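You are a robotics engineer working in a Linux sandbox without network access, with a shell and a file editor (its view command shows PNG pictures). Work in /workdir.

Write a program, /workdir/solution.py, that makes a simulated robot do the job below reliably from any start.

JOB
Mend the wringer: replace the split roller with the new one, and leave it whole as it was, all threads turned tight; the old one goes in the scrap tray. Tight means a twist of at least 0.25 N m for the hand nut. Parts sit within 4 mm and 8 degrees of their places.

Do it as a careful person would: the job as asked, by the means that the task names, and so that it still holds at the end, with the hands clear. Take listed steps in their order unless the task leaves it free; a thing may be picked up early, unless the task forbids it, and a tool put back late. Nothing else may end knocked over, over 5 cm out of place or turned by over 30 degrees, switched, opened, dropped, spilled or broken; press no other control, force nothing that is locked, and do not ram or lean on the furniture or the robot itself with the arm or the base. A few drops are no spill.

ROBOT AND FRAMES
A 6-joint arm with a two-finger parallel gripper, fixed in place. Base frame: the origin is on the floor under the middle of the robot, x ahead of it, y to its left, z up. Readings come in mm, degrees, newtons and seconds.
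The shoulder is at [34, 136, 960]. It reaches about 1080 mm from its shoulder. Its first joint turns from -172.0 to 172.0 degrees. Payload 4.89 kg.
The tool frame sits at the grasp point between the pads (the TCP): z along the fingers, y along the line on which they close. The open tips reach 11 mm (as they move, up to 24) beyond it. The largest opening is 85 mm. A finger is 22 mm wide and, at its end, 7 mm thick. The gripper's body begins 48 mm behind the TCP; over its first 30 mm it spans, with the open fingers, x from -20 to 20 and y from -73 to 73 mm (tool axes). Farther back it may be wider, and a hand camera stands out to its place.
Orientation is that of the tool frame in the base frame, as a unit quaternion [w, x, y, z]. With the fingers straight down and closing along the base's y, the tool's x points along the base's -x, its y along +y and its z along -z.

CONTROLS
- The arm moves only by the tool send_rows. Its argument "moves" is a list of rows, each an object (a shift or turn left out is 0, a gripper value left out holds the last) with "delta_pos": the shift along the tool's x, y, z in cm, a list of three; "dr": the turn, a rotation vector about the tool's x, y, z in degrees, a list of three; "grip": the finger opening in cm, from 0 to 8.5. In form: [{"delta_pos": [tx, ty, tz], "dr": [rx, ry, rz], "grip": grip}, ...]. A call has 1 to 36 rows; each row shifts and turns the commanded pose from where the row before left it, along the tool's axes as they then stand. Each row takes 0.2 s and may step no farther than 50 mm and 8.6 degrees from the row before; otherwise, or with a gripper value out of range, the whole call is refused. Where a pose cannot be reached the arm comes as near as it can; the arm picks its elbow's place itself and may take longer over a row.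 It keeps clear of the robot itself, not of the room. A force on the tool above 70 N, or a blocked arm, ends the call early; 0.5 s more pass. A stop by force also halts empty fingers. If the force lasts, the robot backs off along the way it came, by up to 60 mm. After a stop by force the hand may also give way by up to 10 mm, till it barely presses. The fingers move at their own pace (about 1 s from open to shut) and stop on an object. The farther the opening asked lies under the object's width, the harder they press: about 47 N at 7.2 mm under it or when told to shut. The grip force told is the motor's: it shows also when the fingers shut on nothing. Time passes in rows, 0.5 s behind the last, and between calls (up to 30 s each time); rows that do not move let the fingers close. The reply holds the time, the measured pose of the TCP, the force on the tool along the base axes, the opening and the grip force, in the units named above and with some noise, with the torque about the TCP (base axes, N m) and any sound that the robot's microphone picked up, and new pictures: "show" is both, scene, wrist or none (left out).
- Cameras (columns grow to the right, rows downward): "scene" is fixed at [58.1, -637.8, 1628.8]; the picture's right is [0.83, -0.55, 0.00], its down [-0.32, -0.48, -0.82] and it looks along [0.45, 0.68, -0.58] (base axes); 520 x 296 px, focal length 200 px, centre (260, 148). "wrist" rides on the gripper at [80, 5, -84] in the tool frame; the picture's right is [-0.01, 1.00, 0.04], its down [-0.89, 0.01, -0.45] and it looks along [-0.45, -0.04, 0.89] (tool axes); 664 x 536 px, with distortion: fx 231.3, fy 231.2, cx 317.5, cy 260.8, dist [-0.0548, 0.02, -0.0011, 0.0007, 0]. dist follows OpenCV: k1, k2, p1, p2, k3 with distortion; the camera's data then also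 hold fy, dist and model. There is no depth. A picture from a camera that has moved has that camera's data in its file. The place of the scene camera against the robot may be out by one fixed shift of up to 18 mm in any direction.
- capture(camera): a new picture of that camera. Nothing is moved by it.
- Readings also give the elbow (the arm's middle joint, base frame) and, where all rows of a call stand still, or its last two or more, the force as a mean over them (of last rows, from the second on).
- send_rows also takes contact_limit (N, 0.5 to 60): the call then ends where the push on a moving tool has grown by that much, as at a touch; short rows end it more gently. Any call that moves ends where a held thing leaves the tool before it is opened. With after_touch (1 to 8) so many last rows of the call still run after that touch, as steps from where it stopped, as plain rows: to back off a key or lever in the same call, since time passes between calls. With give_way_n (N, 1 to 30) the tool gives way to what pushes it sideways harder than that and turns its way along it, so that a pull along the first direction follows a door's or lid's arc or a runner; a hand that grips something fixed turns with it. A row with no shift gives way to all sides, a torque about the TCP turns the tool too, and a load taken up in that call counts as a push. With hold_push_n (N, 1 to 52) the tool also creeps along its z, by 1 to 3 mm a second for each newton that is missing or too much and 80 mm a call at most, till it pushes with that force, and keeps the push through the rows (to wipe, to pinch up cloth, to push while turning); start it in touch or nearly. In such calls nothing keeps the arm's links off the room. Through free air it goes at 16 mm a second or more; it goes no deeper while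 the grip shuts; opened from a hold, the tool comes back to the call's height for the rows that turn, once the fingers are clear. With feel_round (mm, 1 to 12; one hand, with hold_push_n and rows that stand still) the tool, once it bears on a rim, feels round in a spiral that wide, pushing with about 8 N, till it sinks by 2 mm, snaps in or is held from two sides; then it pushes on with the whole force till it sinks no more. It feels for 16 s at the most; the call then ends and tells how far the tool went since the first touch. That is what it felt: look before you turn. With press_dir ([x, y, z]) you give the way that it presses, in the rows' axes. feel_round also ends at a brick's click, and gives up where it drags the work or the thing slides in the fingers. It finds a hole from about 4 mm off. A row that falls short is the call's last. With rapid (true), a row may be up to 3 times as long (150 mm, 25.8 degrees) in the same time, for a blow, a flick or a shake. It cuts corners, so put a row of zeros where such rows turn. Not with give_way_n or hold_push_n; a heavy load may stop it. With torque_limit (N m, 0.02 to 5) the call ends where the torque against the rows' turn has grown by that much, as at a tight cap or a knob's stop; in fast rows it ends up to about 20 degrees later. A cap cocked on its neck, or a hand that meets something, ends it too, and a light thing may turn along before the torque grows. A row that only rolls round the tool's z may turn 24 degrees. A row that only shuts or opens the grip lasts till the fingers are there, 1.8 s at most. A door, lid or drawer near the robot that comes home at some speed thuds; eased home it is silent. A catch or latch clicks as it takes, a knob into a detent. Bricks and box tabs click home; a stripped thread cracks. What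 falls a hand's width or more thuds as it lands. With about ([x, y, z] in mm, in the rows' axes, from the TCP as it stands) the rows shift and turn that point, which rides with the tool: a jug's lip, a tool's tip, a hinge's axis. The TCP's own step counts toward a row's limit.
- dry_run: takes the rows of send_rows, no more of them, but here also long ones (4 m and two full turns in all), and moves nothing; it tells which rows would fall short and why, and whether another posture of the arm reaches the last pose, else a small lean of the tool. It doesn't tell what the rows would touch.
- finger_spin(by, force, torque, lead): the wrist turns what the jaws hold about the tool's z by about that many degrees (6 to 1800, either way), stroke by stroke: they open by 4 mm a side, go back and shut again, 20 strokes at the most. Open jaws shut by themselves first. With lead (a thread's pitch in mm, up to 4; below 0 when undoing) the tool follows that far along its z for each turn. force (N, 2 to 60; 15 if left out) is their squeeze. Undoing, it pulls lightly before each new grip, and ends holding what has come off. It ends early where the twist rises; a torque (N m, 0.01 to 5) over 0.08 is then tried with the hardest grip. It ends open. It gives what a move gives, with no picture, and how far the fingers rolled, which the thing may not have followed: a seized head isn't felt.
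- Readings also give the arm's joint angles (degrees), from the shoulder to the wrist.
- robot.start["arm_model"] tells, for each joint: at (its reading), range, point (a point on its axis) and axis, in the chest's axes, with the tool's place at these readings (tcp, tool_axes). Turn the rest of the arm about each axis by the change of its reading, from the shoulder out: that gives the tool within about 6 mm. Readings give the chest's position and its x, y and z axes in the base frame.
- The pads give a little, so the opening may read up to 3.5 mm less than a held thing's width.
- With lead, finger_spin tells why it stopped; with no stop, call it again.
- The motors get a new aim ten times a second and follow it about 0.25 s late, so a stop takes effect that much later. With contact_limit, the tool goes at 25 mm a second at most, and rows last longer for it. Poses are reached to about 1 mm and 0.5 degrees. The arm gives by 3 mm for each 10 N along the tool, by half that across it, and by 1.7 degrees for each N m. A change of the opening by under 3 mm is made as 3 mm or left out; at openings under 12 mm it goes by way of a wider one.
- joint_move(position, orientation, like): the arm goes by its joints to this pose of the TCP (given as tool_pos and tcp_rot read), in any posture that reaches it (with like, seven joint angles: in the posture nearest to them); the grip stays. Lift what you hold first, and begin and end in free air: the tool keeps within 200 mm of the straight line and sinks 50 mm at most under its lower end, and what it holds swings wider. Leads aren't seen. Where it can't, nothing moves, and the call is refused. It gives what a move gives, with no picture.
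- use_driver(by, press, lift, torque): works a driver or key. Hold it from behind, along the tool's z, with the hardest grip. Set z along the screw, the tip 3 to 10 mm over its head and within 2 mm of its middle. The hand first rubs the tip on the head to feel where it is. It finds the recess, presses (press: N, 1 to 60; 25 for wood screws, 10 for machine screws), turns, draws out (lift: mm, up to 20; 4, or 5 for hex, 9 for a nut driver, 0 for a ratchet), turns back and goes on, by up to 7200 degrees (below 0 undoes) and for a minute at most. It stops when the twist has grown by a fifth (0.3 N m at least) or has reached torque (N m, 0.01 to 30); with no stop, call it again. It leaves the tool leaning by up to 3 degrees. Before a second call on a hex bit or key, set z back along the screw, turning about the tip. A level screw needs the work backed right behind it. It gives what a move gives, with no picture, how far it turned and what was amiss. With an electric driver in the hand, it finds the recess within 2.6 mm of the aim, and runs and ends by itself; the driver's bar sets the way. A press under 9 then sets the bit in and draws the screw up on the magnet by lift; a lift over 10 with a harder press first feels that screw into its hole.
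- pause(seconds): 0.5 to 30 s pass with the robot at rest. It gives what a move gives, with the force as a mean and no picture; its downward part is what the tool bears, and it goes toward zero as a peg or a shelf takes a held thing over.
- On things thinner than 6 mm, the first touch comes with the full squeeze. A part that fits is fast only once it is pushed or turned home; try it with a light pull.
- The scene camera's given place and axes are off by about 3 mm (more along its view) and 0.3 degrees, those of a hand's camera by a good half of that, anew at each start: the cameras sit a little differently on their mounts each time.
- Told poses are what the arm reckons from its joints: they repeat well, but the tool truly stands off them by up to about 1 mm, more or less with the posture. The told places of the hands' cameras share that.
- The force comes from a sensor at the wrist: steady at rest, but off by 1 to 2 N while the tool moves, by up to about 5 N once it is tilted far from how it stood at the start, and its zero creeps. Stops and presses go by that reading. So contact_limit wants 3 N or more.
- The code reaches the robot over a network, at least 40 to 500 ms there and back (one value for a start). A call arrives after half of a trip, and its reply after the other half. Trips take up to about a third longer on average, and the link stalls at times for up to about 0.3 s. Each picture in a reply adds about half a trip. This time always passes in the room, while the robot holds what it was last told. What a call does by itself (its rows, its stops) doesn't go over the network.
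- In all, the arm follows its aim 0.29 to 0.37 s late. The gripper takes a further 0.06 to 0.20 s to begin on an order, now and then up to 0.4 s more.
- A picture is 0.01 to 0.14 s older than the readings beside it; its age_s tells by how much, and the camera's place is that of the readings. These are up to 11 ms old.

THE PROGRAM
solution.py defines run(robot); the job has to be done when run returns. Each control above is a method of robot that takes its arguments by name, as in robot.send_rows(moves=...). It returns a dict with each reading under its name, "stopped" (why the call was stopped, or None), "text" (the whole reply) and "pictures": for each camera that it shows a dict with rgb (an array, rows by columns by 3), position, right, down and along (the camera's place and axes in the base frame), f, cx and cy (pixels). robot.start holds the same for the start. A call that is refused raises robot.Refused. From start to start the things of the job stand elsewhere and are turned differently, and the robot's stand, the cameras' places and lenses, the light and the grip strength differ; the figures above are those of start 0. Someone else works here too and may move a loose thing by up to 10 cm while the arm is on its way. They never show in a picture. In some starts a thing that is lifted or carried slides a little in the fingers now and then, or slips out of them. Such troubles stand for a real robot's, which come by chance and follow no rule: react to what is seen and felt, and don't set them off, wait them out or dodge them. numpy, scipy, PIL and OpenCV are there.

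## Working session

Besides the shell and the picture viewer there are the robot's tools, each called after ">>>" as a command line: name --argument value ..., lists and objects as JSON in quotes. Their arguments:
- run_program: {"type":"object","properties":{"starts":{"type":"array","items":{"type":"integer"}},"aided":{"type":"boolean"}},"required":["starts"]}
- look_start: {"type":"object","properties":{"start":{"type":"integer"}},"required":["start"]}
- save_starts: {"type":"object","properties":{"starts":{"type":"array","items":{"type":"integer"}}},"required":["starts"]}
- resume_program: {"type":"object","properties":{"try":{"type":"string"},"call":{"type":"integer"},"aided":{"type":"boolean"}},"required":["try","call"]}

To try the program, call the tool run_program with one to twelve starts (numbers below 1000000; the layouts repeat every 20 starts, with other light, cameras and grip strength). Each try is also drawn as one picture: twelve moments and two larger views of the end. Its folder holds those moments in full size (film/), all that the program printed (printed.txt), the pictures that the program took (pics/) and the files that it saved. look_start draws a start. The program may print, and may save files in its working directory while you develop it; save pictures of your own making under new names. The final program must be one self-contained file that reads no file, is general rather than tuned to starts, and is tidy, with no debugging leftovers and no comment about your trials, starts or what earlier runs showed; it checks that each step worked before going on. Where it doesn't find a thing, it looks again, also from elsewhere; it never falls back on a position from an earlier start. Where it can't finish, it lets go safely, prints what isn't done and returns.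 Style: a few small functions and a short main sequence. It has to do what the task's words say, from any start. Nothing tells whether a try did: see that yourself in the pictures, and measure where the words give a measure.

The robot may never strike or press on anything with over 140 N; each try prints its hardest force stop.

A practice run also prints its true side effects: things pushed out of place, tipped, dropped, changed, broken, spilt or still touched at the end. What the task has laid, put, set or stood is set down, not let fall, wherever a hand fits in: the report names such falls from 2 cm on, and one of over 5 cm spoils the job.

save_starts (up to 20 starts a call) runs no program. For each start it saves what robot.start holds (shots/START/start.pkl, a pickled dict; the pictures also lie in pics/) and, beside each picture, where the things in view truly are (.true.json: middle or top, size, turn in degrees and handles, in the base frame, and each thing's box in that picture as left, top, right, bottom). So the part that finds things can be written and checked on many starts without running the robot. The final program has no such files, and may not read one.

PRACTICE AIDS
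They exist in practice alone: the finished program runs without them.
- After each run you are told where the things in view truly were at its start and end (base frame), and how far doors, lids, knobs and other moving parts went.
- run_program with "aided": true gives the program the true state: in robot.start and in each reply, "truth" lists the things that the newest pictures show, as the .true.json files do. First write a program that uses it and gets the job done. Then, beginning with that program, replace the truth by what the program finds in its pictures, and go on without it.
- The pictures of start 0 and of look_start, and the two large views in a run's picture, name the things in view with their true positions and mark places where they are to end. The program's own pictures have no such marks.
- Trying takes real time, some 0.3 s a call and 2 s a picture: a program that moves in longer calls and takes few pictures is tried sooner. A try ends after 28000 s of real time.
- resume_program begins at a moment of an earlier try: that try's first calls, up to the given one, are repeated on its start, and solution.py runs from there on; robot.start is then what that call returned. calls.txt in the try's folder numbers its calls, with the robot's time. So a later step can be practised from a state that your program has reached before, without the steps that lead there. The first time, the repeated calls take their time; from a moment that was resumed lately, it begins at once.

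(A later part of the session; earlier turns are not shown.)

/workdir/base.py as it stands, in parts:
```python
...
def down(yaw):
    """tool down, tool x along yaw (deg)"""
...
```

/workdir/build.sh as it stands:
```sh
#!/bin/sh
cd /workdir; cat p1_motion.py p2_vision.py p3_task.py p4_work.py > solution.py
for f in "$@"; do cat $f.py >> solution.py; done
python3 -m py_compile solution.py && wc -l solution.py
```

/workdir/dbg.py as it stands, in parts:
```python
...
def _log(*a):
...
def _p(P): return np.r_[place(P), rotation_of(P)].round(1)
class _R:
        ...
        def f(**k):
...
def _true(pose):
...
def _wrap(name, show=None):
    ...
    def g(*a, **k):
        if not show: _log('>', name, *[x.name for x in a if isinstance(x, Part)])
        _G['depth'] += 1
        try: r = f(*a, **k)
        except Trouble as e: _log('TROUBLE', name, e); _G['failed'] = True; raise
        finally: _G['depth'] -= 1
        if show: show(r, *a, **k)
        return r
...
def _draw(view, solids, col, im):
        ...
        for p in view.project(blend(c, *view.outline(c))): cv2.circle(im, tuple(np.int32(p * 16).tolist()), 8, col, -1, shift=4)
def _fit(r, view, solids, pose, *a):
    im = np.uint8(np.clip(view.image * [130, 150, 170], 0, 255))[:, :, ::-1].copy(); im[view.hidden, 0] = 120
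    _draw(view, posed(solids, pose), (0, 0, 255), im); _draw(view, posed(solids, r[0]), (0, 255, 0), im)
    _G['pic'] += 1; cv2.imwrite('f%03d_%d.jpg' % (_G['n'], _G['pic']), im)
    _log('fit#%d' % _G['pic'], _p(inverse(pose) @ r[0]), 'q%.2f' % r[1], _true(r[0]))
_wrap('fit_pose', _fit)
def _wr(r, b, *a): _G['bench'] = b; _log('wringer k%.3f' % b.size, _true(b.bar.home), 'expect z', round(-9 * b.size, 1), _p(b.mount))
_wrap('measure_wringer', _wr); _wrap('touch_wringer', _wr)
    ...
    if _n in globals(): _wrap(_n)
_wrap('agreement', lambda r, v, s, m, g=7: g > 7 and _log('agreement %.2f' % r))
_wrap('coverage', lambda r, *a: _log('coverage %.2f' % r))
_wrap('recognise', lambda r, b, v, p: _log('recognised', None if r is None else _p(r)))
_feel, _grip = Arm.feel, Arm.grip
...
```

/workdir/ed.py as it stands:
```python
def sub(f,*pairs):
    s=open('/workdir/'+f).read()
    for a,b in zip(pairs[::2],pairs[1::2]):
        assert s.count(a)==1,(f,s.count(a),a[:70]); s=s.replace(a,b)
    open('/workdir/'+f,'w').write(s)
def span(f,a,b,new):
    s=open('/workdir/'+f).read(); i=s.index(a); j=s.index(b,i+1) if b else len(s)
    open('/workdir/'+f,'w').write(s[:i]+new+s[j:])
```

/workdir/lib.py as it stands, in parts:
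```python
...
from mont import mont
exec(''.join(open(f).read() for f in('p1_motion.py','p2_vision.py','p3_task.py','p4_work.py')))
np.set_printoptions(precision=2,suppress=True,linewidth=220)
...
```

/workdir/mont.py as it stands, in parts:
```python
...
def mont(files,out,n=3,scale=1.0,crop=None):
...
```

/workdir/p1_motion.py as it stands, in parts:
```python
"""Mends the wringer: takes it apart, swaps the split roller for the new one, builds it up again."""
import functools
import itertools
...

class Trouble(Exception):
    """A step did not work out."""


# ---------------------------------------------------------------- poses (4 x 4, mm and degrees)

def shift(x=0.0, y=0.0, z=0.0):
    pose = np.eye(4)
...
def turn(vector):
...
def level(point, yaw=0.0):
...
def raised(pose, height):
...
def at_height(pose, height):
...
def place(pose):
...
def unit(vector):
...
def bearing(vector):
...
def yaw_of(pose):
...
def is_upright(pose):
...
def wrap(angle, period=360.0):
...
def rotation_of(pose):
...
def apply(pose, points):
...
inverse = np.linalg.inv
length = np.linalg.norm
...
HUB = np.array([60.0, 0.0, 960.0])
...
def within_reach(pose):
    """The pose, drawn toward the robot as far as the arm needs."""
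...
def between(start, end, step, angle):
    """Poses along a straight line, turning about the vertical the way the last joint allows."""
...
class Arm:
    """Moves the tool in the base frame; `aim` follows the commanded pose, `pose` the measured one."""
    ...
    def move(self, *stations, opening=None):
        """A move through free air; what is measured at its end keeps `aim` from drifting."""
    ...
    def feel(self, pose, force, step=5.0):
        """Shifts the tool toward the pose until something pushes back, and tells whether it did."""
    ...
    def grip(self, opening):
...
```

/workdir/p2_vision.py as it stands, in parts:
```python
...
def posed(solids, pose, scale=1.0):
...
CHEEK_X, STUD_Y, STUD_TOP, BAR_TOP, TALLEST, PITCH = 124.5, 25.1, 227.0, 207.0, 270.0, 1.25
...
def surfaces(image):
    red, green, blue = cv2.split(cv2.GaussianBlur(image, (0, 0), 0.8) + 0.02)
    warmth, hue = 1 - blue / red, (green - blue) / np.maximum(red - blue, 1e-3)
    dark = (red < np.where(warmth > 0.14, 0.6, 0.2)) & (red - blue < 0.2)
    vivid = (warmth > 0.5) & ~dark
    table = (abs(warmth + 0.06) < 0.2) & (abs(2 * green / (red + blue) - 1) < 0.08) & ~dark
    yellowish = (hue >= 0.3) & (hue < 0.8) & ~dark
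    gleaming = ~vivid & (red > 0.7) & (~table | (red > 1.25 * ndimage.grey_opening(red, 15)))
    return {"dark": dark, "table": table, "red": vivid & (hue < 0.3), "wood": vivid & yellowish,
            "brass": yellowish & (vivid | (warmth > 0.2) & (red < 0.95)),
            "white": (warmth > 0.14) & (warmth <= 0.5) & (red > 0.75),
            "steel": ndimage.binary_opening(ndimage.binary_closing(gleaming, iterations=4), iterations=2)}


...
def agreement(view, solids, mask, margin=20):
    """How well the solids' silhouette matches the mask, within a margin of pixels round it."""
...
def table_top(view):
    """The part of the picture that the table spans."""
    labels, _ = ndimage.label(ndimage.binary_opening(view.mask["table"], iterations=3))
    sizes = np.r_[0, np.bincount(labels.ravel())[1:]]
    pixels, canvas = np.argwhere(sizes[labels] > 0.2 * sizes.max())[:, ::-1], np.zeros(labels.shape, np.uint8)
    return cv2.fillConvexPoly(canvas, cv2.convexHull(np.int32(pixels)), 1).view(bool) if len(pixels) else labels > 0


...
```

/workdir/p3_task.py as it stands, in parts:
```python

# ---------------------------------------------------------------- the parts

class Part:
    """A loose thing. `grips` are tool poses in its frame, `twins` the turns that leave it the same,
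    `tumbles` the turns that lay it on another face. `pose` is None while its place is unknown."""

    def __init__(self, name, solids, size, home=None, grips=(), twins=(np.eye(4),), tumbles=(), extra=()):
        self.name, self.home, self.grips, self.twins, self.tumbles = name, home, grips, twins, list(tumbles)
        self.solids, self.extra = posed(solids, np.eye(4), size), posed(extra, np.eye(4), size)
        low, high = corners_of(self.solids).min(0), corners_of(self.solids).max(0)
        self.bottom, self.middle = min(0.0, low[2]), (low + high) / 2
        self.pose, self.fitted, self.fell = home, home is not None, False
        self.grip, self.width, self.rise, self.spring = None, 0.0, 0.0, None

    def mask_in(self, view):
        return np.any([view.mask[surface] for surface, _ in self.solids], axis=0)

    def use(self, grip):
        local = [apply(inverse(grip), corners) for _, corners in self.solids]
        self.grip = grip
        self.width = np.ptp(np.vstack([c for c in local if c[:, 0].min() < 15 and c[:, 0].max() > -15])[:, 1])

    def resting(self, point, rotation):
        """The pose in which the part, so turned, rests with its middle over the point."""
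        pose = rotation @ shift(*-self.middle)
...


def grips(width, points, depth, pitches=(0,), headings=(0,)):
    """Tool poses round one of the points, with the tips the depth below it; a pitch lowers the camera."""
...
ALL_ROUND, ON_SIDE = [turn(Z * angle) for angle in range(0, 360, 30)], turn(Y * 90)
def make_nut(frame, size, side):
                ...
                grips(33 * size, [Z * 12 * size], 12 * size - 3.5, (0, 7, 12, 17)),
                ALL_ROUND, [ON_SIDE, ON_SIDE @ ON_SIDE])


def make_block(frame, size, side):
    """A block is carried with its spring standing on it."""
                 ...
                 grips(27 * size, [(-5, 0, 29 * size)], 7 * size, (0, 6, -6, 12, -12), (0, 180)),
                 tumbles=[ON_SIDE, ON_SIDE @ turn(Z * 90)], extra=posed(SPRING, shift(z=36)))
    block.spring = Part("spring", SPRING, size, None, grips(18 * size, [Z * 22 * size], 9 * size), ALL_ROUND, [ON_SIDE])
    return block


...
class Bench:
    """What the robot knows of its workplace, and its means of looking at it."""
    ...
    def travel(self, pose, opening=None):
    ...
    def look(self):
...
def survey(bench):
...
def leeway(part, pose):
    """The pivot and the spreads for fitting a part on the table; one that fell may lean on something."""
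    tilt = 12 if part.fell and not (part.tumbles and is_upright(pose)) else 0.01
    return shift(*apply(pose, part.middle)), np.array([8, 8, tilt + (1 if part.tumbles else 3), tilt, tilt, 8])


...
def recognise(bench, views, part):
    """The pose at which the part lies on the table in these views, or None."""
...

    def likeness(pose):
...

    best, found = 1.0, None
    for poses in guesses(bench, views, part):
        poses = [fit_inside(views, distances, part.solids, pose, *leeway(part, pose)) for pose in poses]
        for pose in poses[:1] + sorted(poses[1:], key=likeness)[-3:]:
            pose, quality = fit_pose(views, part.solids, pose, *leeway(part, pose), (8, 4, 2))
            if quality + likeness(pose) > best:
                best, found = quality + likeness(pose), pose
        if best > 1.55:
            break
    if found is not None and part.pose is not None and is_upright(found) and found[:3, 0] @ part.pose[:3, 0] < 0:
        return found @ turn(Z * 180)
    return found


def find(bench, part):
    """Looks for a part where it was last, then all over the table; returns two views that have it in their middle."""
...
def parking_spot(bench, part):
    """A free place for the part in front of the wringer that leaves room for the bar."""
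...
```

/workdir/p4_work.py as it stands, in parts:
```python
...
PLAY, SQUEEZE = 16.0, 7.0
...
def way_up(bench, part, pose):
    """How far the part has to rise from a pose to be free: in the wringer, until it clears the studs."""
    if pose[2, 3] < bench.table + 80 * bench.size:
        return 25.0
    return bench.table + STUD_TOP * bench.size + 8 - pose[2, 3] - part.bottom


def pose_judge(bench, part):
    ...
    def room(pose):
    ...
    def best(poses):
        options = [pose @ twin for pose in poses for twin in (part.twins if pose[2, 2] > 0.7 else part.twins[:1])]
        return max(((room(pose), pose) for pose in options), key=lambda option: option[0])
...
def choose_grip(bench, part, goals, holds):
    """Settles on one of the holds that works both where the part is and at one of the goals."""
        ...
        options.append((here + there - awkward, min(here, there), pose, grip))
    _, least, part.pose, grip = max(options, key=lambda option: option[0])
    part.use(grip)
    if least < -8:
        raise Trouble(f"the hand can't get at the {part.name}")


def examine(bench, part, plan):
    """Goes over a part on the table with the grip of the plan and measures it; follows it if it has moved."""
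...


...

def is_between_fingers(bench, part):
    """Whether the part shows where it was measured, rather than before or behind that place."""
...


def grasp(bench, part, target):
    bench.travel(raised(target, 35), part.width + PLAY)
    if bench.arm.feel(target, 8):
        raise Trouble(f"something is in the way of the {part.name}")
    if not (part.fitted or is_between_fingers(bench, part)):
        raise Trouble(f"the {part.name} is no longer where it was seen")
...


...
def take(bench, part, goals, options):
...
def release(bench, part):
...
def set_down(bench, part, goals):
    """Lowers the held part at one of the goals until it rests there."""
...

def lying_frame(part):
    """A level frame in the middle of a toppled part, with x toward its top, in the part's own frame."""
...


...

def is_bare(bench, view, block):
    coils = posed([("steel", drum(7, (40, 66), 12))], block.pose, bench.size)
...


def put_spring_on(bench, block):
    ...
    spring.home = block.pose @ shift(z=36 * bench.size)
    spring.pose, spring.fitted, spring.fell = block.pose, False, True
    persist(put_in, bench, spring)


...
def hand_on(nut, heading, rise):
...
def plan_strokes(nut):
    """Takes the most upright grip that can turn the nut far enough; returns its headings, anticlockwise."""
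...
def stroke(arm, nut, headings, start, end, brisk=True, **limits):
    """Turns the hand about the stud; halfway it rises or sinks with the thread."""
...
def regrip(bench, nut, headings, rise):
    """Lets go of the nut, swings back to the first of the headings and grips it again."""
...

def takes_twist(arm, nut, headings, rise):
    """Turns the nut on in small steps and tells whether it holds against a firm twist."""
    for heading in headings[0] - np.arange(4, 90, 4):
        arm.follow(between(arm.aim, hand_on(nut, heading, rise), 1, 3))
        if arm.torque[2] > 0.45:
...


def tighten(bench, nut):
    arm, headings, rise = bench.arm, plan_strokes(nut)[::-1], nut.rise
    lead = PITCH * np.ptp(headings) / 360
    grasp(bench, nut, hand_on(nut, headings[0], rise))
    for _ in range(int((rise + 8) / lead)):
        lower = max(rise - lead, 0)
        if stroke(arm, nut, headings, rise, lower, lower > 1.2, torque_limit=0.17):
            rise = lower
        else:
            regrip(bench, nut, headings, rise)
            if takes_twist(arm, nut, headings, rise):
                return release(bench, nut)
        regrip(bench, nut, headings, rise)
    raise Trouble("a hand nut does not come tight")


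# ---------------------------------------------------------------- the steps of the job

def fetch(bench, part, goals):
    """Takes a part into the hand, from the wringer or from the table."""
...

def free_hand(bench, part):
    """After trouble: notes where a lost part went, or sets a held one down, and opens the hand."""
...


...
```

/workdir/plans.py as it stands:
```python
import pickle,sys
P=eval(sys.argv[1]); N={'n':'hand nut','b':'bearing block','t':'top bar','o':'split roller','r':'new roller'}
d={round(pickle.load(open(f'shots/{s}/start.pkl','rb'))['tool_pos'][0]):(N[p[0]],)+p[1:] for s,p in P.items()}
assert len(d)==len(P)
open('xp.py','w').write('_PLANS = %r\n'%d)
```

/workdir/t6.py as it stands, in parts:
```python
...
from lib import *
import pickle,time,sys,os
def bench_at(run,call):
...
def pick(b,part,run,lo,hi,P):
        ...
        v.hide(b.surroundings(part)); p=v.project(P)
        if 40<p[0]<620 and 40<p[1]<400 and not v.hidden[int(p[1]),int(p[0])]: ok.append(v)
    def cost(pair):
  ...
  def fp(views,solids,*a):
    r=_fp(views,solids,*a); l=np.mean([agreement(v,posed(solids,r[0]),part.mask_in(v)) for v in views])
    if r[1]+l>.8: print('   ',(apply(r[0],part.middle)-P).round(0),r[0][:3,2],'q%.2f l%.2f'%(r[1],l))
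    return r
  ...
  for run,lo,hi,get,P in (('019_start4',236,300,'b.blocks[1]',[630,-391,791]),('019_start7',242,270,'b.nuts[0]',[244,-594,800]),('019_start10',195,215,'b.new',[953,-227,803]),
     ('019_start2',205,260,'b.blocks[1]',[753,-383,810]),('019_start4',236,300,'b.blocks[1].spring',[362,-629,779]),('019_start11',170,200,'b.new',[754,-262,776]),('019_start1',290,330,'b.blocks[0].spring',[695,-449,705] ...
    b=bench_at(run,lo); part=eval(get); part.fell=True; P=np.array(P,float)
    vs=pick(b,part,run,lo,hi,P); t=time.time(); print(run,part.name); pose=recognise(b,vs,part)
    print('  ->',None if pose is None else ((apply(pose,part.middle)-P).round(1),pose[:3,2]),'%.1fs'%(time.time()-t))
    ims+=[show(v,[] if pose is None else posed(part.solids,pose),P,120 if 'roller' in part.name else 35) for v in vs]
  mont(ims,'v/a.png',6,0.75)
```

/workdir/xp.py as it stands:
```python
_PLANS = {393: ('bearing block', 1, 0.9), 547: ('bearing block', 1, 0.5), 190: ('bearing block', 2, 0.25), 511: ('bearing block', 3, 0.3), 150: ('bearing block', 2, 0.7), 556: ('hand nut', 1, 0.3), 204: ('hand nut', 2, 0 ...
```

View /workdir/v/a.png

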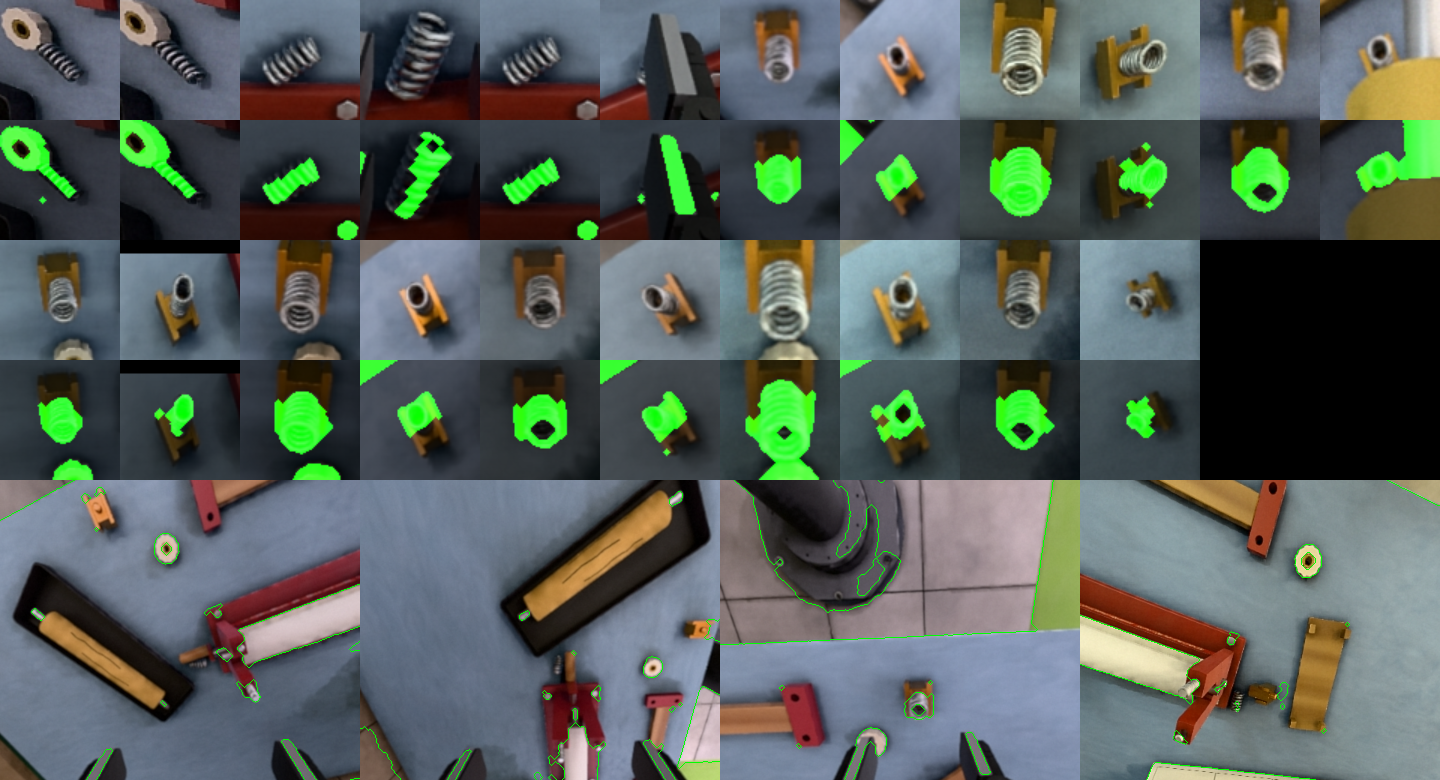

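```bash
cd /workdir && python3 - <<'E'
from ed import *
sub('p2_vision.py','''    gleaming = ~vivid & (red > 0.7) & (~table | (red > 1.25 * ndimage.grey_opening(red, 15)))
''','''    striped = ndimage.grey_opening(green, 7) < 0.82 * ndimage.grey_closing(green, 7) - 0.04
    gleaming = ndimage.binary_opening(~vivid & (striped | ~table & (red > 0.7)))
''','ndimage.binary_closing(gleaming, iterations=4)','ndimage.binary_closing(gleaming, iterations=2)',
'''    return cv2.fillConvexPoly(canvas, cv2.convexHull(np.int32(pixels)), 1).view(bool) if len(pixels) else labels > 0
''','''    if len(pixels):
        cv2.fillConvexPoly(canvas, cv2.convexHull(np.int32(pixels)), 1)
    return cv2.dilate(canvas, np.ones((21, 21))).view(bool)
''')
sub('p3_task.py','''        for pose in poses[:1] + sorted(poses[1:], key=likeness)[-3:]:
''','''        for pose in [pose for pose in poses if likeness(pose) > 0.35]:
''','best, found = 1.0, None','best, found = 1.15, None',
'tumbles=[ON_SIDE, ON_SIDE @ turn(Z * 90)]','tumbles=[turn(Y * 75), ON_SIDE @ turn(Z * 90)]')
sub('t6.py',"    if r[1]+l>.8: print('   ',(apply(r[0],part.middle)-P).round(0),r[0][:3,2],'q%.2f l%.2f'%(r[1],l))","    seen[(*(apply(r[0],part.middle)-P)[:2].round(-1).astype(int).tolist(),*r[0][:3,2].round(0).astype(int).tolist())].append((round(float(r[1]+l),2),round(float(r[1]),2)))",
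"    vs=pick(","    seen=collections.defaultdict(list); vs=pick(","import pickle,","import collections,pickle,",
"    ims+=[show","    print('    ',sorted([(max(v),k) for k,v in seen.items()])[::-1][:4])\n    ims+=[show",
"[695,-449,705]),","[695,-449,705]),('019_start1',345,450,'b.blocks[0].spring',[695,-449,705]),")
sub('t6.py',"        if 40<p[0]<620","        if (lo!=345 or v.eye[2,3]>b.table+330) and 40<p[0]<620")
E
python3 t6.py
```

```text
019_start4 bearing block
  -> (array([ 1.1, -1.6, -0.1]), array([-0.65, -0.69,  0.33])) 6.0s
     [((1.91, 0.96), (0, 0, -1, -1, 0)), ((1.37, 0.51), (10, 0, 1, 0, 0)), ((1.36, 0.51), (0, -10, 0, -1, 0)), ((1.29, 0.46), (0, 0, 1, 0, 0))]
019_start7 hand nut
  -> (array([-0.3,  1. ,  1.5]), array([-0.27,  0.96, -0.  ])) 2.9s
     [((1.57, 0.66), (0, 0, 0, 1, 0)), ((1.31, 0.44), (0, 0, 0, 1, -1)), ((1.22, 0.42), (0, 0, 0, -1, 0)), ((1.04, 0.34), (0, 0, 1, -1, 0))]
019_start10 new roller
  -> (array([-0. , -0.3,  1.3]), array([-0.08, -0.03,  1.  ])) 0.7s
     [((1.71, 0.94), (0, 0, 0, 0, 1))]
019_start2 bearing block
  -> (array([ 1.2,  0.8, -1.7]), array([0.61, 0.7 , 0.38])) 2.8s
     [((1.63, 0.93), (0, 0, 1, 1, 0)), ((1.13, 0.58), (0, 0, 0, 0, -1)), ((1.12, 0.53), (0, 0, -1, -1, 0)), ((1.05, 0.51), (0, 0, 0, 0, 1))]
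019_start4 spring
  -> (array([1.2, 3.2, 2.6]), array([ 0.99, -0.08, -0.07])) 0.9s
     [((1.67, 0.8), (0, 0, 1, 0, 0)), ((1.67, 0.8), (0, 0, -1, 0, 0)), ((1.65, 0.77), (0, 10, -1, 0, 0)), ((1.63, 0.74), (0, 10, 1, 0, -1))]
019_start11 new roller
  -> (array([-0.7,  0.6, -1.3]), array([0.26, 0.34, 0.9 ])) 0.9s
     [((1.97, 1.0), (0, 0, 0, 0, 1))]
019_start1 spring
  -> (array([  2.2,  -4. , -10.1]), array([-0.37,  0.88, -0.3 ])) 3.1s
     [((1.23, 0.56), (0, 0, 0, 1, 0)), ((1.23, 0.56), (0, 0, 0, -1, 0)), ((1.13, 0.46), (0, -10, 0, 1, 0)), ((1.13, 0.46), (0, -10, 0, -1, 0))]
019_start1 spring
  -> (array([ 2.3,  0.1, -5.7]), array([-0.72,  0.67, -0.17])) 3.0s
     [((1.46, 0.71), (0, 0, 1, -1, 0)), ((1.46, 0.71), (0, 0, -1, 1, 0)), ((0.87, 0.32), (10, 0, 1, 0, 0)), ((0.87, 0.32), (10, 0, -1, 0, 0))]
019_start6 hand nut
  -> (array([ 0.8, -0.1, -3. ]), array([ 0.06, -0.01, -1.  ])) 2.7s
     [((1.72, 0.85), (0, 0, 0, 0, -1)), ((1.38, 0.6), (0, 0, 1, -1, 0)), ((1.37, 0.57), (0, 0, 0, 0, 1)), ((1.34, 0.62), (0, 0, 1, 1, 0))]
```

```bash
cd /workdir
grep -B40 "passed its limit" runs/019_start1/log.txt | grep -v "fit#" | head -14 | cut -c1-160; grep -v "fit#\|agreement" runs/019_start9/log.txt | tail -32 | cut -c1-150
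```

```text
 668 1432     grip [ 0.   0.  35.7 -0.   0.   0. ] tool z [ 0. -0. -1.] [-46.   3. 565.]
 670 1433     recognised None
 670 1433     > find spring
 672 1436      recognised [ 695.7 -447.   696.4    0.    -0.  -160.1]
 672 1436     grip [ 0.   0.  35.7 -0.   0.   0. ] tool z [ 0.  0. -1.] [-45.  -5. 666.]
 674 1440     recognised [ 616.7 -396.   696.4    0.    -0.   179.5]
 674 1440     grip [ 0.   0.  35.7 -0.   0.   0. ] tool z [-0.  0. -1.] [-47.  74. 570.]
 676 1446     recognised None
 676 1446     > find spring
 678 1451      recognised None
 680 1454      recognised [ 617.  -395.6  696.4   -0.    -0.    59.5]
 682 1457      recognised [ 695.9 -446.7  696.4    0.    -0.     0.1]
 682 1457     grip [ 0.   0.  35.7 -0.   0.   0. ] tool z [ 0.  0. -1.] [-45.  15. 666.]
 684 1460     recognised [ 691.5 -446.9  696.4   -0.    -0.   119.4]
 202  575  > free_hand split roller
 204  579  > scrap split roller
 204  579   > find scrap tray
 206  583    recognised [ 289.9 -862.1  793.9   -0.     0.   135.9]
 206  583   > find split roller
 208  587    recognised [ 588.8 -612.8  811.8    0.     0.   -97.7]
 208  587   grip [ 0.   0.  10.5 -0.   0.   0. ] tool z [-0.21  0.03 -0.98] [-56.  42. 748.]
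 210  594   recognised None
 210  594   > find split roller
 212  600    recognised [ 588.8 -612.6  811.8    0.    -0.    82.2]
 212  600   grip [ 0.   0.  10.5 -0.   0.   0. ] tool z [-0.21  0.03 -0.98] [-56.  43. 748.]
 214  608   recognised None
 214  608   > find split roller
 216  614    recognised [ 589.  -612.2  811.9    0.    -0.    82.1]
 216  614   grip [ 0.   0.  10.5 -0.   0.   0. ] tool z [-0.  0. -1.] [ -59. -141.  706.]
 218  623   recognised [ 582.1 -640.   814.8    0.     0.   -95.2]
 218  623   grip [ 0.   0.  10.5 -0.   0.   0. ] tool z [ 0.  0. -1.] [-60.  35. 723.]
 221  635   recognised [ 582.1 -632.7  813.8   -0.     0.    85.3]
 221  635   grip [ 0.   0.  10.5 -0.   0.   0. ] tool z [-0.21  0.02 -0.98] [-57.  38. 757.]
 223  645   feel (8,) False [-0.3 -0.6  0.3] [-0.2 -0.2  1. ] w 58.1
 226  650   feel (25,) False [-3.9 -6.2 -3.4] [ -4.7 -16.8  -6.8] w 42.9
 226  650   > find scrap tray
 228  653    recognised [ 294.2 -859.1  796.9    0.     0.   135.9]
 228  653   > set_down split roller
 232  663    feel (8,) True [-0.4  1.  17.6] [-0.9 -1.  -1.8] w 41.0
 232  663    TROUBLE set_down the split roller did not come to rest
 232  663   TROUBLE scrap the split roller did not come to rest
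 232  663  > free_hand split roller
 233  665   feel (25,) False [-0.4  0.   0.7] [-0.4 -0.8 -3.2] w 41.0
 237  674    TROUBLE parking_spot there is no room for the split roller
 237  674   TROUBLE free_hand there is no room for the split roller
 241  679  END real 623 cpu 50
```

```bash
cd /workdir && grep -B12 -A3 "passed its limit" runs/019_start1/log.txt | grep -v "fit#" | head -8 | cut -c1-160; grep "grip \[" runs/019_start1/log.txt | tail -40 | awk '{print $(NF-2),$(NF-1),$NF}' | tr '\n' ' '; python3 - <<'E'
from lib import *
fs=sorted(glob.glob('runs/019_start1/pics/*_wrist.png'),key=lambda f:int(f.split('/')[-1].split('_')[0]))
mont(fs[-3:-1],'v/a.png',2,0.7)
E
```

```text
 680 1454      recognised [ 617.  -395.6  696.4   -0.    -0.    59.5]
 682 1457      recognised [ 695.9 -446.7  696.4    0.    -0.     0.1]
 682 1457     grip [ 0.   0.  35.7 -0.   0.   0. ] tool z [ 0.  0. -1.] [-45.  15. 666.]
 684 1460     recognised [ 691.5 -446.9  696.4   -0.    -0.   119.4]
 684 1460     grip [ 0.   0.  35.7 -0.   0.   0. ] tool z [ 0.  0. -1.] [-45. -15. 662.]
 685 1466     STOP stopped in row 18: the force on the tool passed its limit at 70 N (the readings are from after the stop); the commanded pose is now the measu
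 685 1466     TROUBLE put_in a move was stopped (stopped in row 18: the force on the tool passed its limit at 70 N (the readings are from after the stop); the c
 685 1466    TROUBLE put_spring_on the spring could not be dealt with
[-46. -8. 607.] [-46. -8. 607.] [-45. -5. 665.] [-47. 83. 570.] [-47. 53. 567.] [-47. 53. 567.] [-45. 5. 667.] [-45. -5. 662.] [-45. -5. 664.] [-51. 74. 745.] [-71. -10. 692.] [-45. 5. 662.] [-46. 3. 570.] [-45. -5. 664.] [-46. -5. 570.] [-46. -6. 603.] [-45. -5. 664.] [-45. -5. 664.] [-45. -6. 664.] [-45. -6. 664.] [-45. 4. 664.] [-45. 4. 664.] [-51. 74. 745.] [-71. -10. 692.] [-46. -6. 603.] [-45. -5. 662.] [-45. 4. 664.] [-45. 4. 664.] [-45. 4. 667.] [-45. 5. 664.] [-45. 5. 664.] [-47. 74. 570.] [-45. -5. 666.] [-47. 63. 570.] [-46. 3. 565.] [-46. 3. 565.] [-45. -5. 666.] [-47. 74. 570.] [-45. 15. 666.] [-45. -15. 662.] 
```

View /workdir/v/a.png

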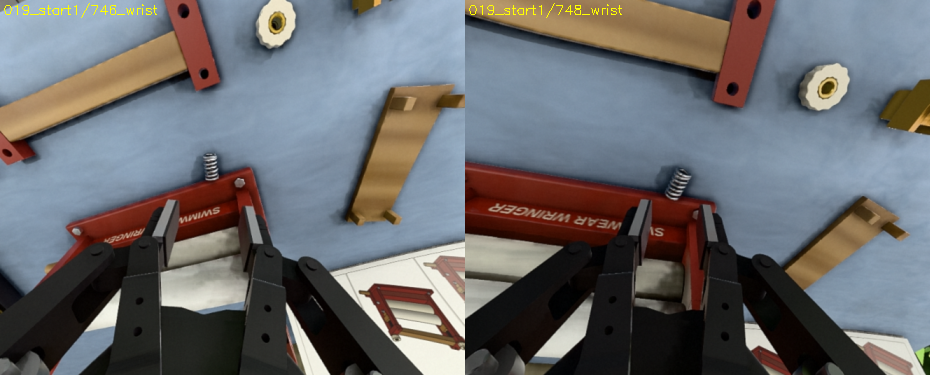

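```bash
cd /workdir && python3 - <<'E'
from ed import *
sub('p1_motion.py','''class Trouble(Exception):
    """A step did not work out."""
''','''class Trouble(Exception):
    """A step did not work out."""


class Defeat(Exception):
    """A step did not work out, however often it was tried."""
''')
sub('p3_task.py','''    `tumbles` the turns that lay it on another face. `pose` is None while its place is unknown."""''',
'''    `tumbles` the turns that lay it on another face, `lean` how far it may lean after a fall, and `extra`
    solids that only take up room. `pose` is None while its place is unknown."""''',
'tumbles=(), extra=()):','tumbles=(), lean=12, extra=()):',
'''        self.bottom, self.middle = min(0.0, low[2]), (low + high) / 2
''','''        self.bottom, self.middle, self.lean = min(0.0, low[2]), (low + high) / 2, lean
''','self.grip, self.width, self.rise, self.spring = None, 0.0, 0.0, None','self.grip, self.width, self.room, self.rise, self.spring = None, 0.0, 0.0, 0.0, None',
'ALL_ROUND, [ON_SIDE, ON_SIDE @ ON_SIDE])','ALL_ROUND, [ON_SIDE, ON_SIDE @ ON_SIDE], 4)',
'''grips(18 * size, [Z * 22 * size], 9 * size), ALL_ROUND, [ON_SIDE])''','''grips(18 * size, [Z * 22 * size], 9 * size, (0, 15, -15)),
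                        ALL_ROUND, [ON_SIDE], 0)''',
'''    tilt = 12 if part.fell and not (part.tumbles and is_upright(pose)) else 0.01
    return shift(*apply(pose, part.middle)), np.array([8, 8, tilt + (1 if part.tumbles else 3), tilt, tilt, 8])
''','''    tilt = part.lean * part.fell + 0.01
    return shift(*apply(pose, part.middle)), np.array([8, 8, tilt / 2 + (0.7 if part.tumbles else 3), tilt, tilt, 8])


def tidied(part, pose):
    """The pose without a slight tilt, and with the same end ahead as before."""
    if pose[2, 2] > 0.997:
        pose = level(apply(pose, part.middle), yaw_of(pose)) @ shift(*-part.middle)
    reversed_ends = part.pose is not None and is_upright(pose) and pose[:3, 0] @ part.pose[:3, 0] < 0
    return pose @ turn(Z * 180 * reversed_ends)
''','''                best, found = quality + likeness(pose), pose
''','''                best, found = quality + likeness(pose), tidied(part, pose)
''','''    if found is not None and part.pose is not None and is_upright(found) and found[:3, 0] @ part.pose[:3, 0] < 0:
        return found @ turn(Z * 180)
''','')
sub('p4_work.py','part.twins if pose[2, 2] > 0.7 else','part.twins if is_upright(pose) else',
'''    _, least, part.pose, grip = max(options, key=lambda option: option[0])
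    part.use(grip)
    if least < -8:''','''    _, part.room, part.pose, grip = max(options, key=lambda option: option[0])
    part.use(grip)
    if part.room < -8:''')
span('p4_work.py','def examine(','def is_between','''def come_down(bench, part, pose, opening, last_stretch):
    """Brings the open hand to a pose; it feels its way down the last stretch, or all the way where room is tight."""
    if part.room < 6 and not part.fitted:
        last_stretch = bench.safe_height - pose[2, 3]
    bench.travel(within_reach(raised(pose, last_stretch)), opening)
    if last_stretch and bench.arm.feel(pose, 8):
        raise Trouble(f"something is in the way of the {part.name}")


def examine(bench, part, plan):
    """Goes over a part on the table with the grip of the plan and measures it; follows it if it has moved."""
    earlier = find(bench, part) if part.pose is None or part.fell else []
    for _ in range(4):
        choose_grip(bench, part, *plan())
        expected = apply(part.pose, part.middle)
        come_down(bench, part, within_reach(raised(part.pose @ part.grip, 85)), part.width + PLAY + 10, 0)
        view = bench.look()
        pose = recognise(bench, earlier * part.fell + [view], part)
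        if pose is None:
            earlier = find(bench, part)
            continue
        part.pose = pose
        if length(apply(pose, part.middle) - expected) < 8:
            return view
    raise Trouble(f"the {part.name} does not stay in its place")


def holds(bench, part):
    return abs(bench.arm.width - part.width) < 4.5


def close_on(bench, part):
    """Closes the fingers on the part; the width of one that has toppled is only roughly known."""
    width = bench.arm.grip(part.width - SQUEEZE if is_upright(part.pose) else 0)
    if not is_upright(part.pose) and width > 6:
        part.width = width
    if not holds(bench, part):
        raise Trouble(f"the fingers missed the {part.name}")


''')
sub('p4_work.py','''    bench.travel(raised(target, 35), part.width + PLAY)
    if bench.arm.feel(target, 8):
        raise Trouble(f"something is in the way of the {part.name}")
    if not (part''','''    come_down(bench, part, target, part.width + PLAY, 35)
    if not (part''')
span('p4_work.py','def lying_frame(','def is_bare','''def lengthwise(pose):
    """The direction of a toppled part that has to be turned up: toward its top, or any if it is upside down."""
    return pose[:3, 2] if pose[2, 2] > -0.7 else -pose[:3, 0]


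def lying_grips(bench, part, pitches, headings):
    middle = apply(part.pose, part.middle)
    frame = inverse(part.pose) @ level(middle, bearing(lengthwise(part.pose)))
    return [frame @ grip for grip in grips(30, [0 * X], min(middle[2] - bench.table - 2, 10), pitches, headings)]


def plan_for(bench, part, goals, free_spot):
    """Where to take a part next, and the grips for it. One that has toppled is first laid in a free spot with its
    top toward the robot, and then given a quarter turn there."""
    if is_upright(part.pose):
        return goals, part.grips
    spot, attitude, axis = free_spot(), turn(rotation_of(part.pose)), lengthwise(part.pose)
    askew = wrap(bearing(HUB - spot) - bearing(axis))
    if part.pose[2, 2] < -0.7:
        part.pose, askew = part.pose @ turn(Z * -askew), 0
        attitude, axis = turn(rotation_of(part.pose)), lengthwise(part.pose)
    if abs(askew) > 45 or length(apply(part.pose, part.middle) - spot) > 45:
        return ([part.resting(spot, turn(Z * askew) @ attitude)],
                lying_grips(bench, part, (0, -15, 15, -30), (0, 180, 90, 270)))
    tipped = turn(unit(np.cross(axis, Z)) * np.degrees(np.arccos(axis[2]))) @ attitude
    return ([part.resting(spot, turn(Z * (askew + yaw)) @ tipped) for yaw in (90, -90, 115, -115, 65, -65)],
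            lying_grips(bench, part, (28,), (0,)))


def make_ready(bench, part, goals):
    """Finds a part on the table, stands it up if it has toppled, and gives a bare block its spring back."""
    free_spot = functools.cache(lambda: place(at_height(parking_spot(bench, part), bench.table)))
    plan = functools.partial(plan_for, bench, part, goals, free_spot)
    for _ in range(8):
        view = examine(bench, part, plan)
        if not is_upright(part.pose):
            stations, options = plan()
            take(bench, part, stations, options)
            set_down(bench, part, stations)
            part.fell = True
        elif part.spring and is_bare(bench, view, part):
            put_spring_on(bench, part)
        else:
            return
    raise Trouble(f"the {part.name} could not be put right")


''')
sub('p4_work.py','''    spring.pose, spring.fitted, spring.fell = block.pose, False, True
''','''    spring.pose, spring.fitted, spring.fell, spring.rise, block.fell = block.pose, False, True, 0.0, False
''')
span('p4_work.py','def tighten(','# ------','''def tighten(bench, nut):
    arm, headings = bench.arm, plan_strokes(nut)[::-1]
    lead = PITCH * np.ptp(headings) / 360
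    grasp(bench, nut, hand_on(nut, headings[0], nut.rise))
    for _ in range(int((nut.rise + 8) / lead)):
        lower = max(nut.rise - lead, 0)
        if stroke(arm, nut, headings, nut.rise, lower, lower > 1.2, torque_limit=0.17):
            nut.rise = lower
        else:
            regrip(bench, nut, headings, nut.rise)
            if takes_twist(arm, nut, headings):
                if nut.rise > 4:
                    raise Trouble("a hand nut has jammed short of the bar")
                return release(bench, nut)
        regrip(bench, nut, headings, nut.rise)
    raise Trouble("a hand nut does not come tight")


''')
sub('p4_work.py','def takes_twist(arm, nut, headings, rise):','def takes_twist(arm, nut, headings):','hand_on(nut, heading, rise), 1, 3','hand_on(nut, heading, nut.rise), 1, 3')
span('p4_work.py','def free_hand(',None,'''def open_and_rise(bench):
    bench.held = None
    bench.arm.grip(bench.arm.width + PLAY)
    bench.arm.move(within_reach(raised(bench.arm.aim, 35)))


def free_hand(bench, part):
    """After trouble: sets a held part down again, or notes where a lost one went."""
    arm, held = bench.arm, bench.held
    if held and holds(bench, held):
        arm.feel(raised(arm.aim, way_up(bench, held, arm.aim @ inverse(held.grip))), 25)
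        from_table = held.pose[2, 3] + held.bottom < bench.table + 15 and not held.fell
        return set_down(bench, held, [held.pose if from_table or held is bench.old else parking_spot(bench, held)])
    if held:
        last = arm.pose @ inverse(held.grip)
        held.fell = True
        held.fitted = held in bench.parts and length((place(last) - place(held.home))[:2]) < 12
        held.pose = held.home if held.fitted else level([*place(last)[:2], bench.table - held.bottom], yaw_of(last))
    elif part.fell or not part.fitted:
        part.fell, part.fitted = True, False
    open_and_rise(bench)


def persist(step, bench, part):
    """Does a step, and after trouble does it afresh."""
    for attempt in range(6):
        try:
            if attempt:
                free_hand(bench, part)
            return step(bench, part)
        except (Trouble, bench.robot.Refused) as trouble:
            print("Trouble:", trouble)
    raise Defeat(f"the {part.name} could not be dealt with")


def withdraw(bench):
    """Lowers what the hand may still hold until it rests on something, and takes the open hand clear."""
    arm = bench.arm
    with contextlib.suppress(Trouble, bench.robot.Refused):
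        if bench.held and holds(bench, bench.held):
            arm.feel(at_height(arm.aim, bench.table + 15), 6)
        open_and_rise(bench)
        arm.move(within_reach(at_height(arm.aim, max(arm.aim[2, 3], bench.safe_height + 30))))


def plan_job(bench):
    steps = [(take_off, part) for part in bench.nuts + [bench.bar] + bench.blocks] + [(scrap, bench.old)]
    steps += [(put_in, part) for part in [bench.new] + bench.blocks + [bench.bar] + bench.nuts]
    return steps + [(tighten, nut) for nut in bench.nuts[::-1]]


def run(robot):
    bench, steps = Bench(robot), []
    try:
        survey(bench)
        steps = plan_job(bench)
        for step, part in list(steps):
            persist(step, bench, part)
            steps.pop(0)
        print("The wringer is mended.")
    except (Trouble, Defeat, robot.Refused) as trouble:
        left = ", ".join(f"{step.__name__.replace('_', ' ')} the {part.name}" for step, part in steps)
        print(f"Stopped, as {trouble}. Not done: {left or 'the whole job'}.")
    withdraw(bench)
''')
sub('p1_motion.py','import functools','import contextlib\nimport functools')
sub('p4_work.py','''    if pose[2, 3] < bench.table + 80 * bench.size:
        return 25.0
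    return bench.table + STUD_TOP * bench.size + 8 - pose[2, 3] - part.bottom
''','''    if pose[2, 3] < bench.table + 80 * bench.size:
        return 25.0
    return max(bench.table + STUD_TOP * bench.size + 8 - pose[2, 3] - part.bottom, 5.0)
''')
span('dbg.py','def _fit(',"def _wr(",'''def _picture(views, solids, poses):
    ims = []
    for view in views:
        im = np.uint8(np.clip(view.image * [130, 150, 170], 0, 255))[:, :, ::-1].copy(); im[view.hidden, 0] = 120; ims.append(im)
        for pose, col in zip(poses, ((0, 255, 0), (0, 0, 255))):
            if pose is not None: _draw(view, posed(solids, pose), col, im)
    _G['pic'] += 1; cv2.imwrite('f%03d_%d.jpg' % (_G['n'], _G['pic']), np.hstack(ims))
def _fit(r, views, solids, pose, pivot, spread, reaches):
    if reaches[0] < 20: return _G.setdefault('fits', []).append(r)
    _picture(views, solids, [r[0], pose]); _log('held#%d' % _G['pic'], _p(inverse(pose) @ r[0]), 'q%.2f' % r[1], _true(r[0]))
_wrap('fit_pose', _fit)
def _rec(r, b, views, p):
    fits = _G.pop('fits', []); sc = sorted([(q + np.mean([agreement(v, posed(p.solids, P), p.mask_in(v)) for v in views]), q) for P, q in fits])[::-1]
    _picture(views, p.solids, [r]); _log('recognised#%d' % _G['pic'], p.name, len(views), 'of', len(sc), np.array(sc[:1]).ravel(), *([None] if r is None else [place(r).round(), r[:3, 2], _true(r)]))
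''')
sub('dbg.py',"_wrap('recognise', lambda r, b, v, p: _log('recognised', None if r is None else _p(r)))","_wrap('recognise', _rec)","g=7: g > 7","g=20: g > 20","except Trouble as e: _log('TROUBLE'","except (Trouble, Defeat) as e: _log('TROUBLE'")
E
cat > x2.py <<'E'

# ================= practice drops: plan = (name, nth carry, phase, mm)
_follow = Arm.follow
def _dropping(s, poses, opening=None, **lim):
    b = _G.get('bench'); plan = _G.get('plan')
    if plan and b and b.held and not lim and len(poses) > 6 and b.held.name == plan[0]:
        _G['carry'] = _G.get('carry', 0) + 1
        if _G['carry'] == plan[1]:
            if plan[2] == 'up': way = between(s.aim, raised(s.aim, plan[3]), 42, 8)
            else: way = poses + between(poses[-1], raised(poses[-1], plan[3] + .1), 42, 8)
            _log('DROP', plan, place(inverse(b.frame) @ way[-1]))
            _follow(s, way); _follow(s, [s.aim @ turn([3, 4, 0])] * 2); _follow(s, [s.aim] * 3, b.held.width + 6); s.grip(b.held.width - 7)
            s.stopped = 'practice drop'; s.aim = s.pose
            return False
    return _follow(s, poses, opening, **lim)
Arm.follow = _dropping
_run0 = _run
def _run(robot):
    _G['plan'] = _PLANS.get(round(robot.start['tool_pos'][0]))
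    _run0(robot)
E
python3 plans.py "{0:('b',1,'down',70),1:('b',3,'up',90),2:('b',2,'up',5),3:('b',4,'up',110),4:('n',1,'up',70),5:('n',3,'up',110),6:('n',4,'down',50),7:('t',1,'up',60),9:('o',1,'up',20),10:('r',1,'up',90),11:('r',1,'down',30),12:('o',3,'down',60)}" && ./build.sh dbg x2 xp
```

```text
1355 solution.py
```

```bash
cd /workdir && sed -i "s/and b.held.name == plan\[0\]:/and b.held.name == plan[0] and (plan[0] != 'split roller' or plan[2] == 'up' or poses[-1][2, 3] < b.table + 150):/" x2.py && python3 plans.py "{0:('b',1,'down',70),1:('b',3,'up',90),2:('b',2,'up',5),3:('b',4,'up',110),4:('n',1,'up',70),5:('n',3,'up',110),6:('n',4,'down',50),7:('t',1,'up',60),9:('o',1,'up',20),10:('r',1,'up',90),11:('r',1,'down',30),12:('o',1,'down',60)}" && ./build.sh dbg x2 xp
```

```text
1355 solution.py
```

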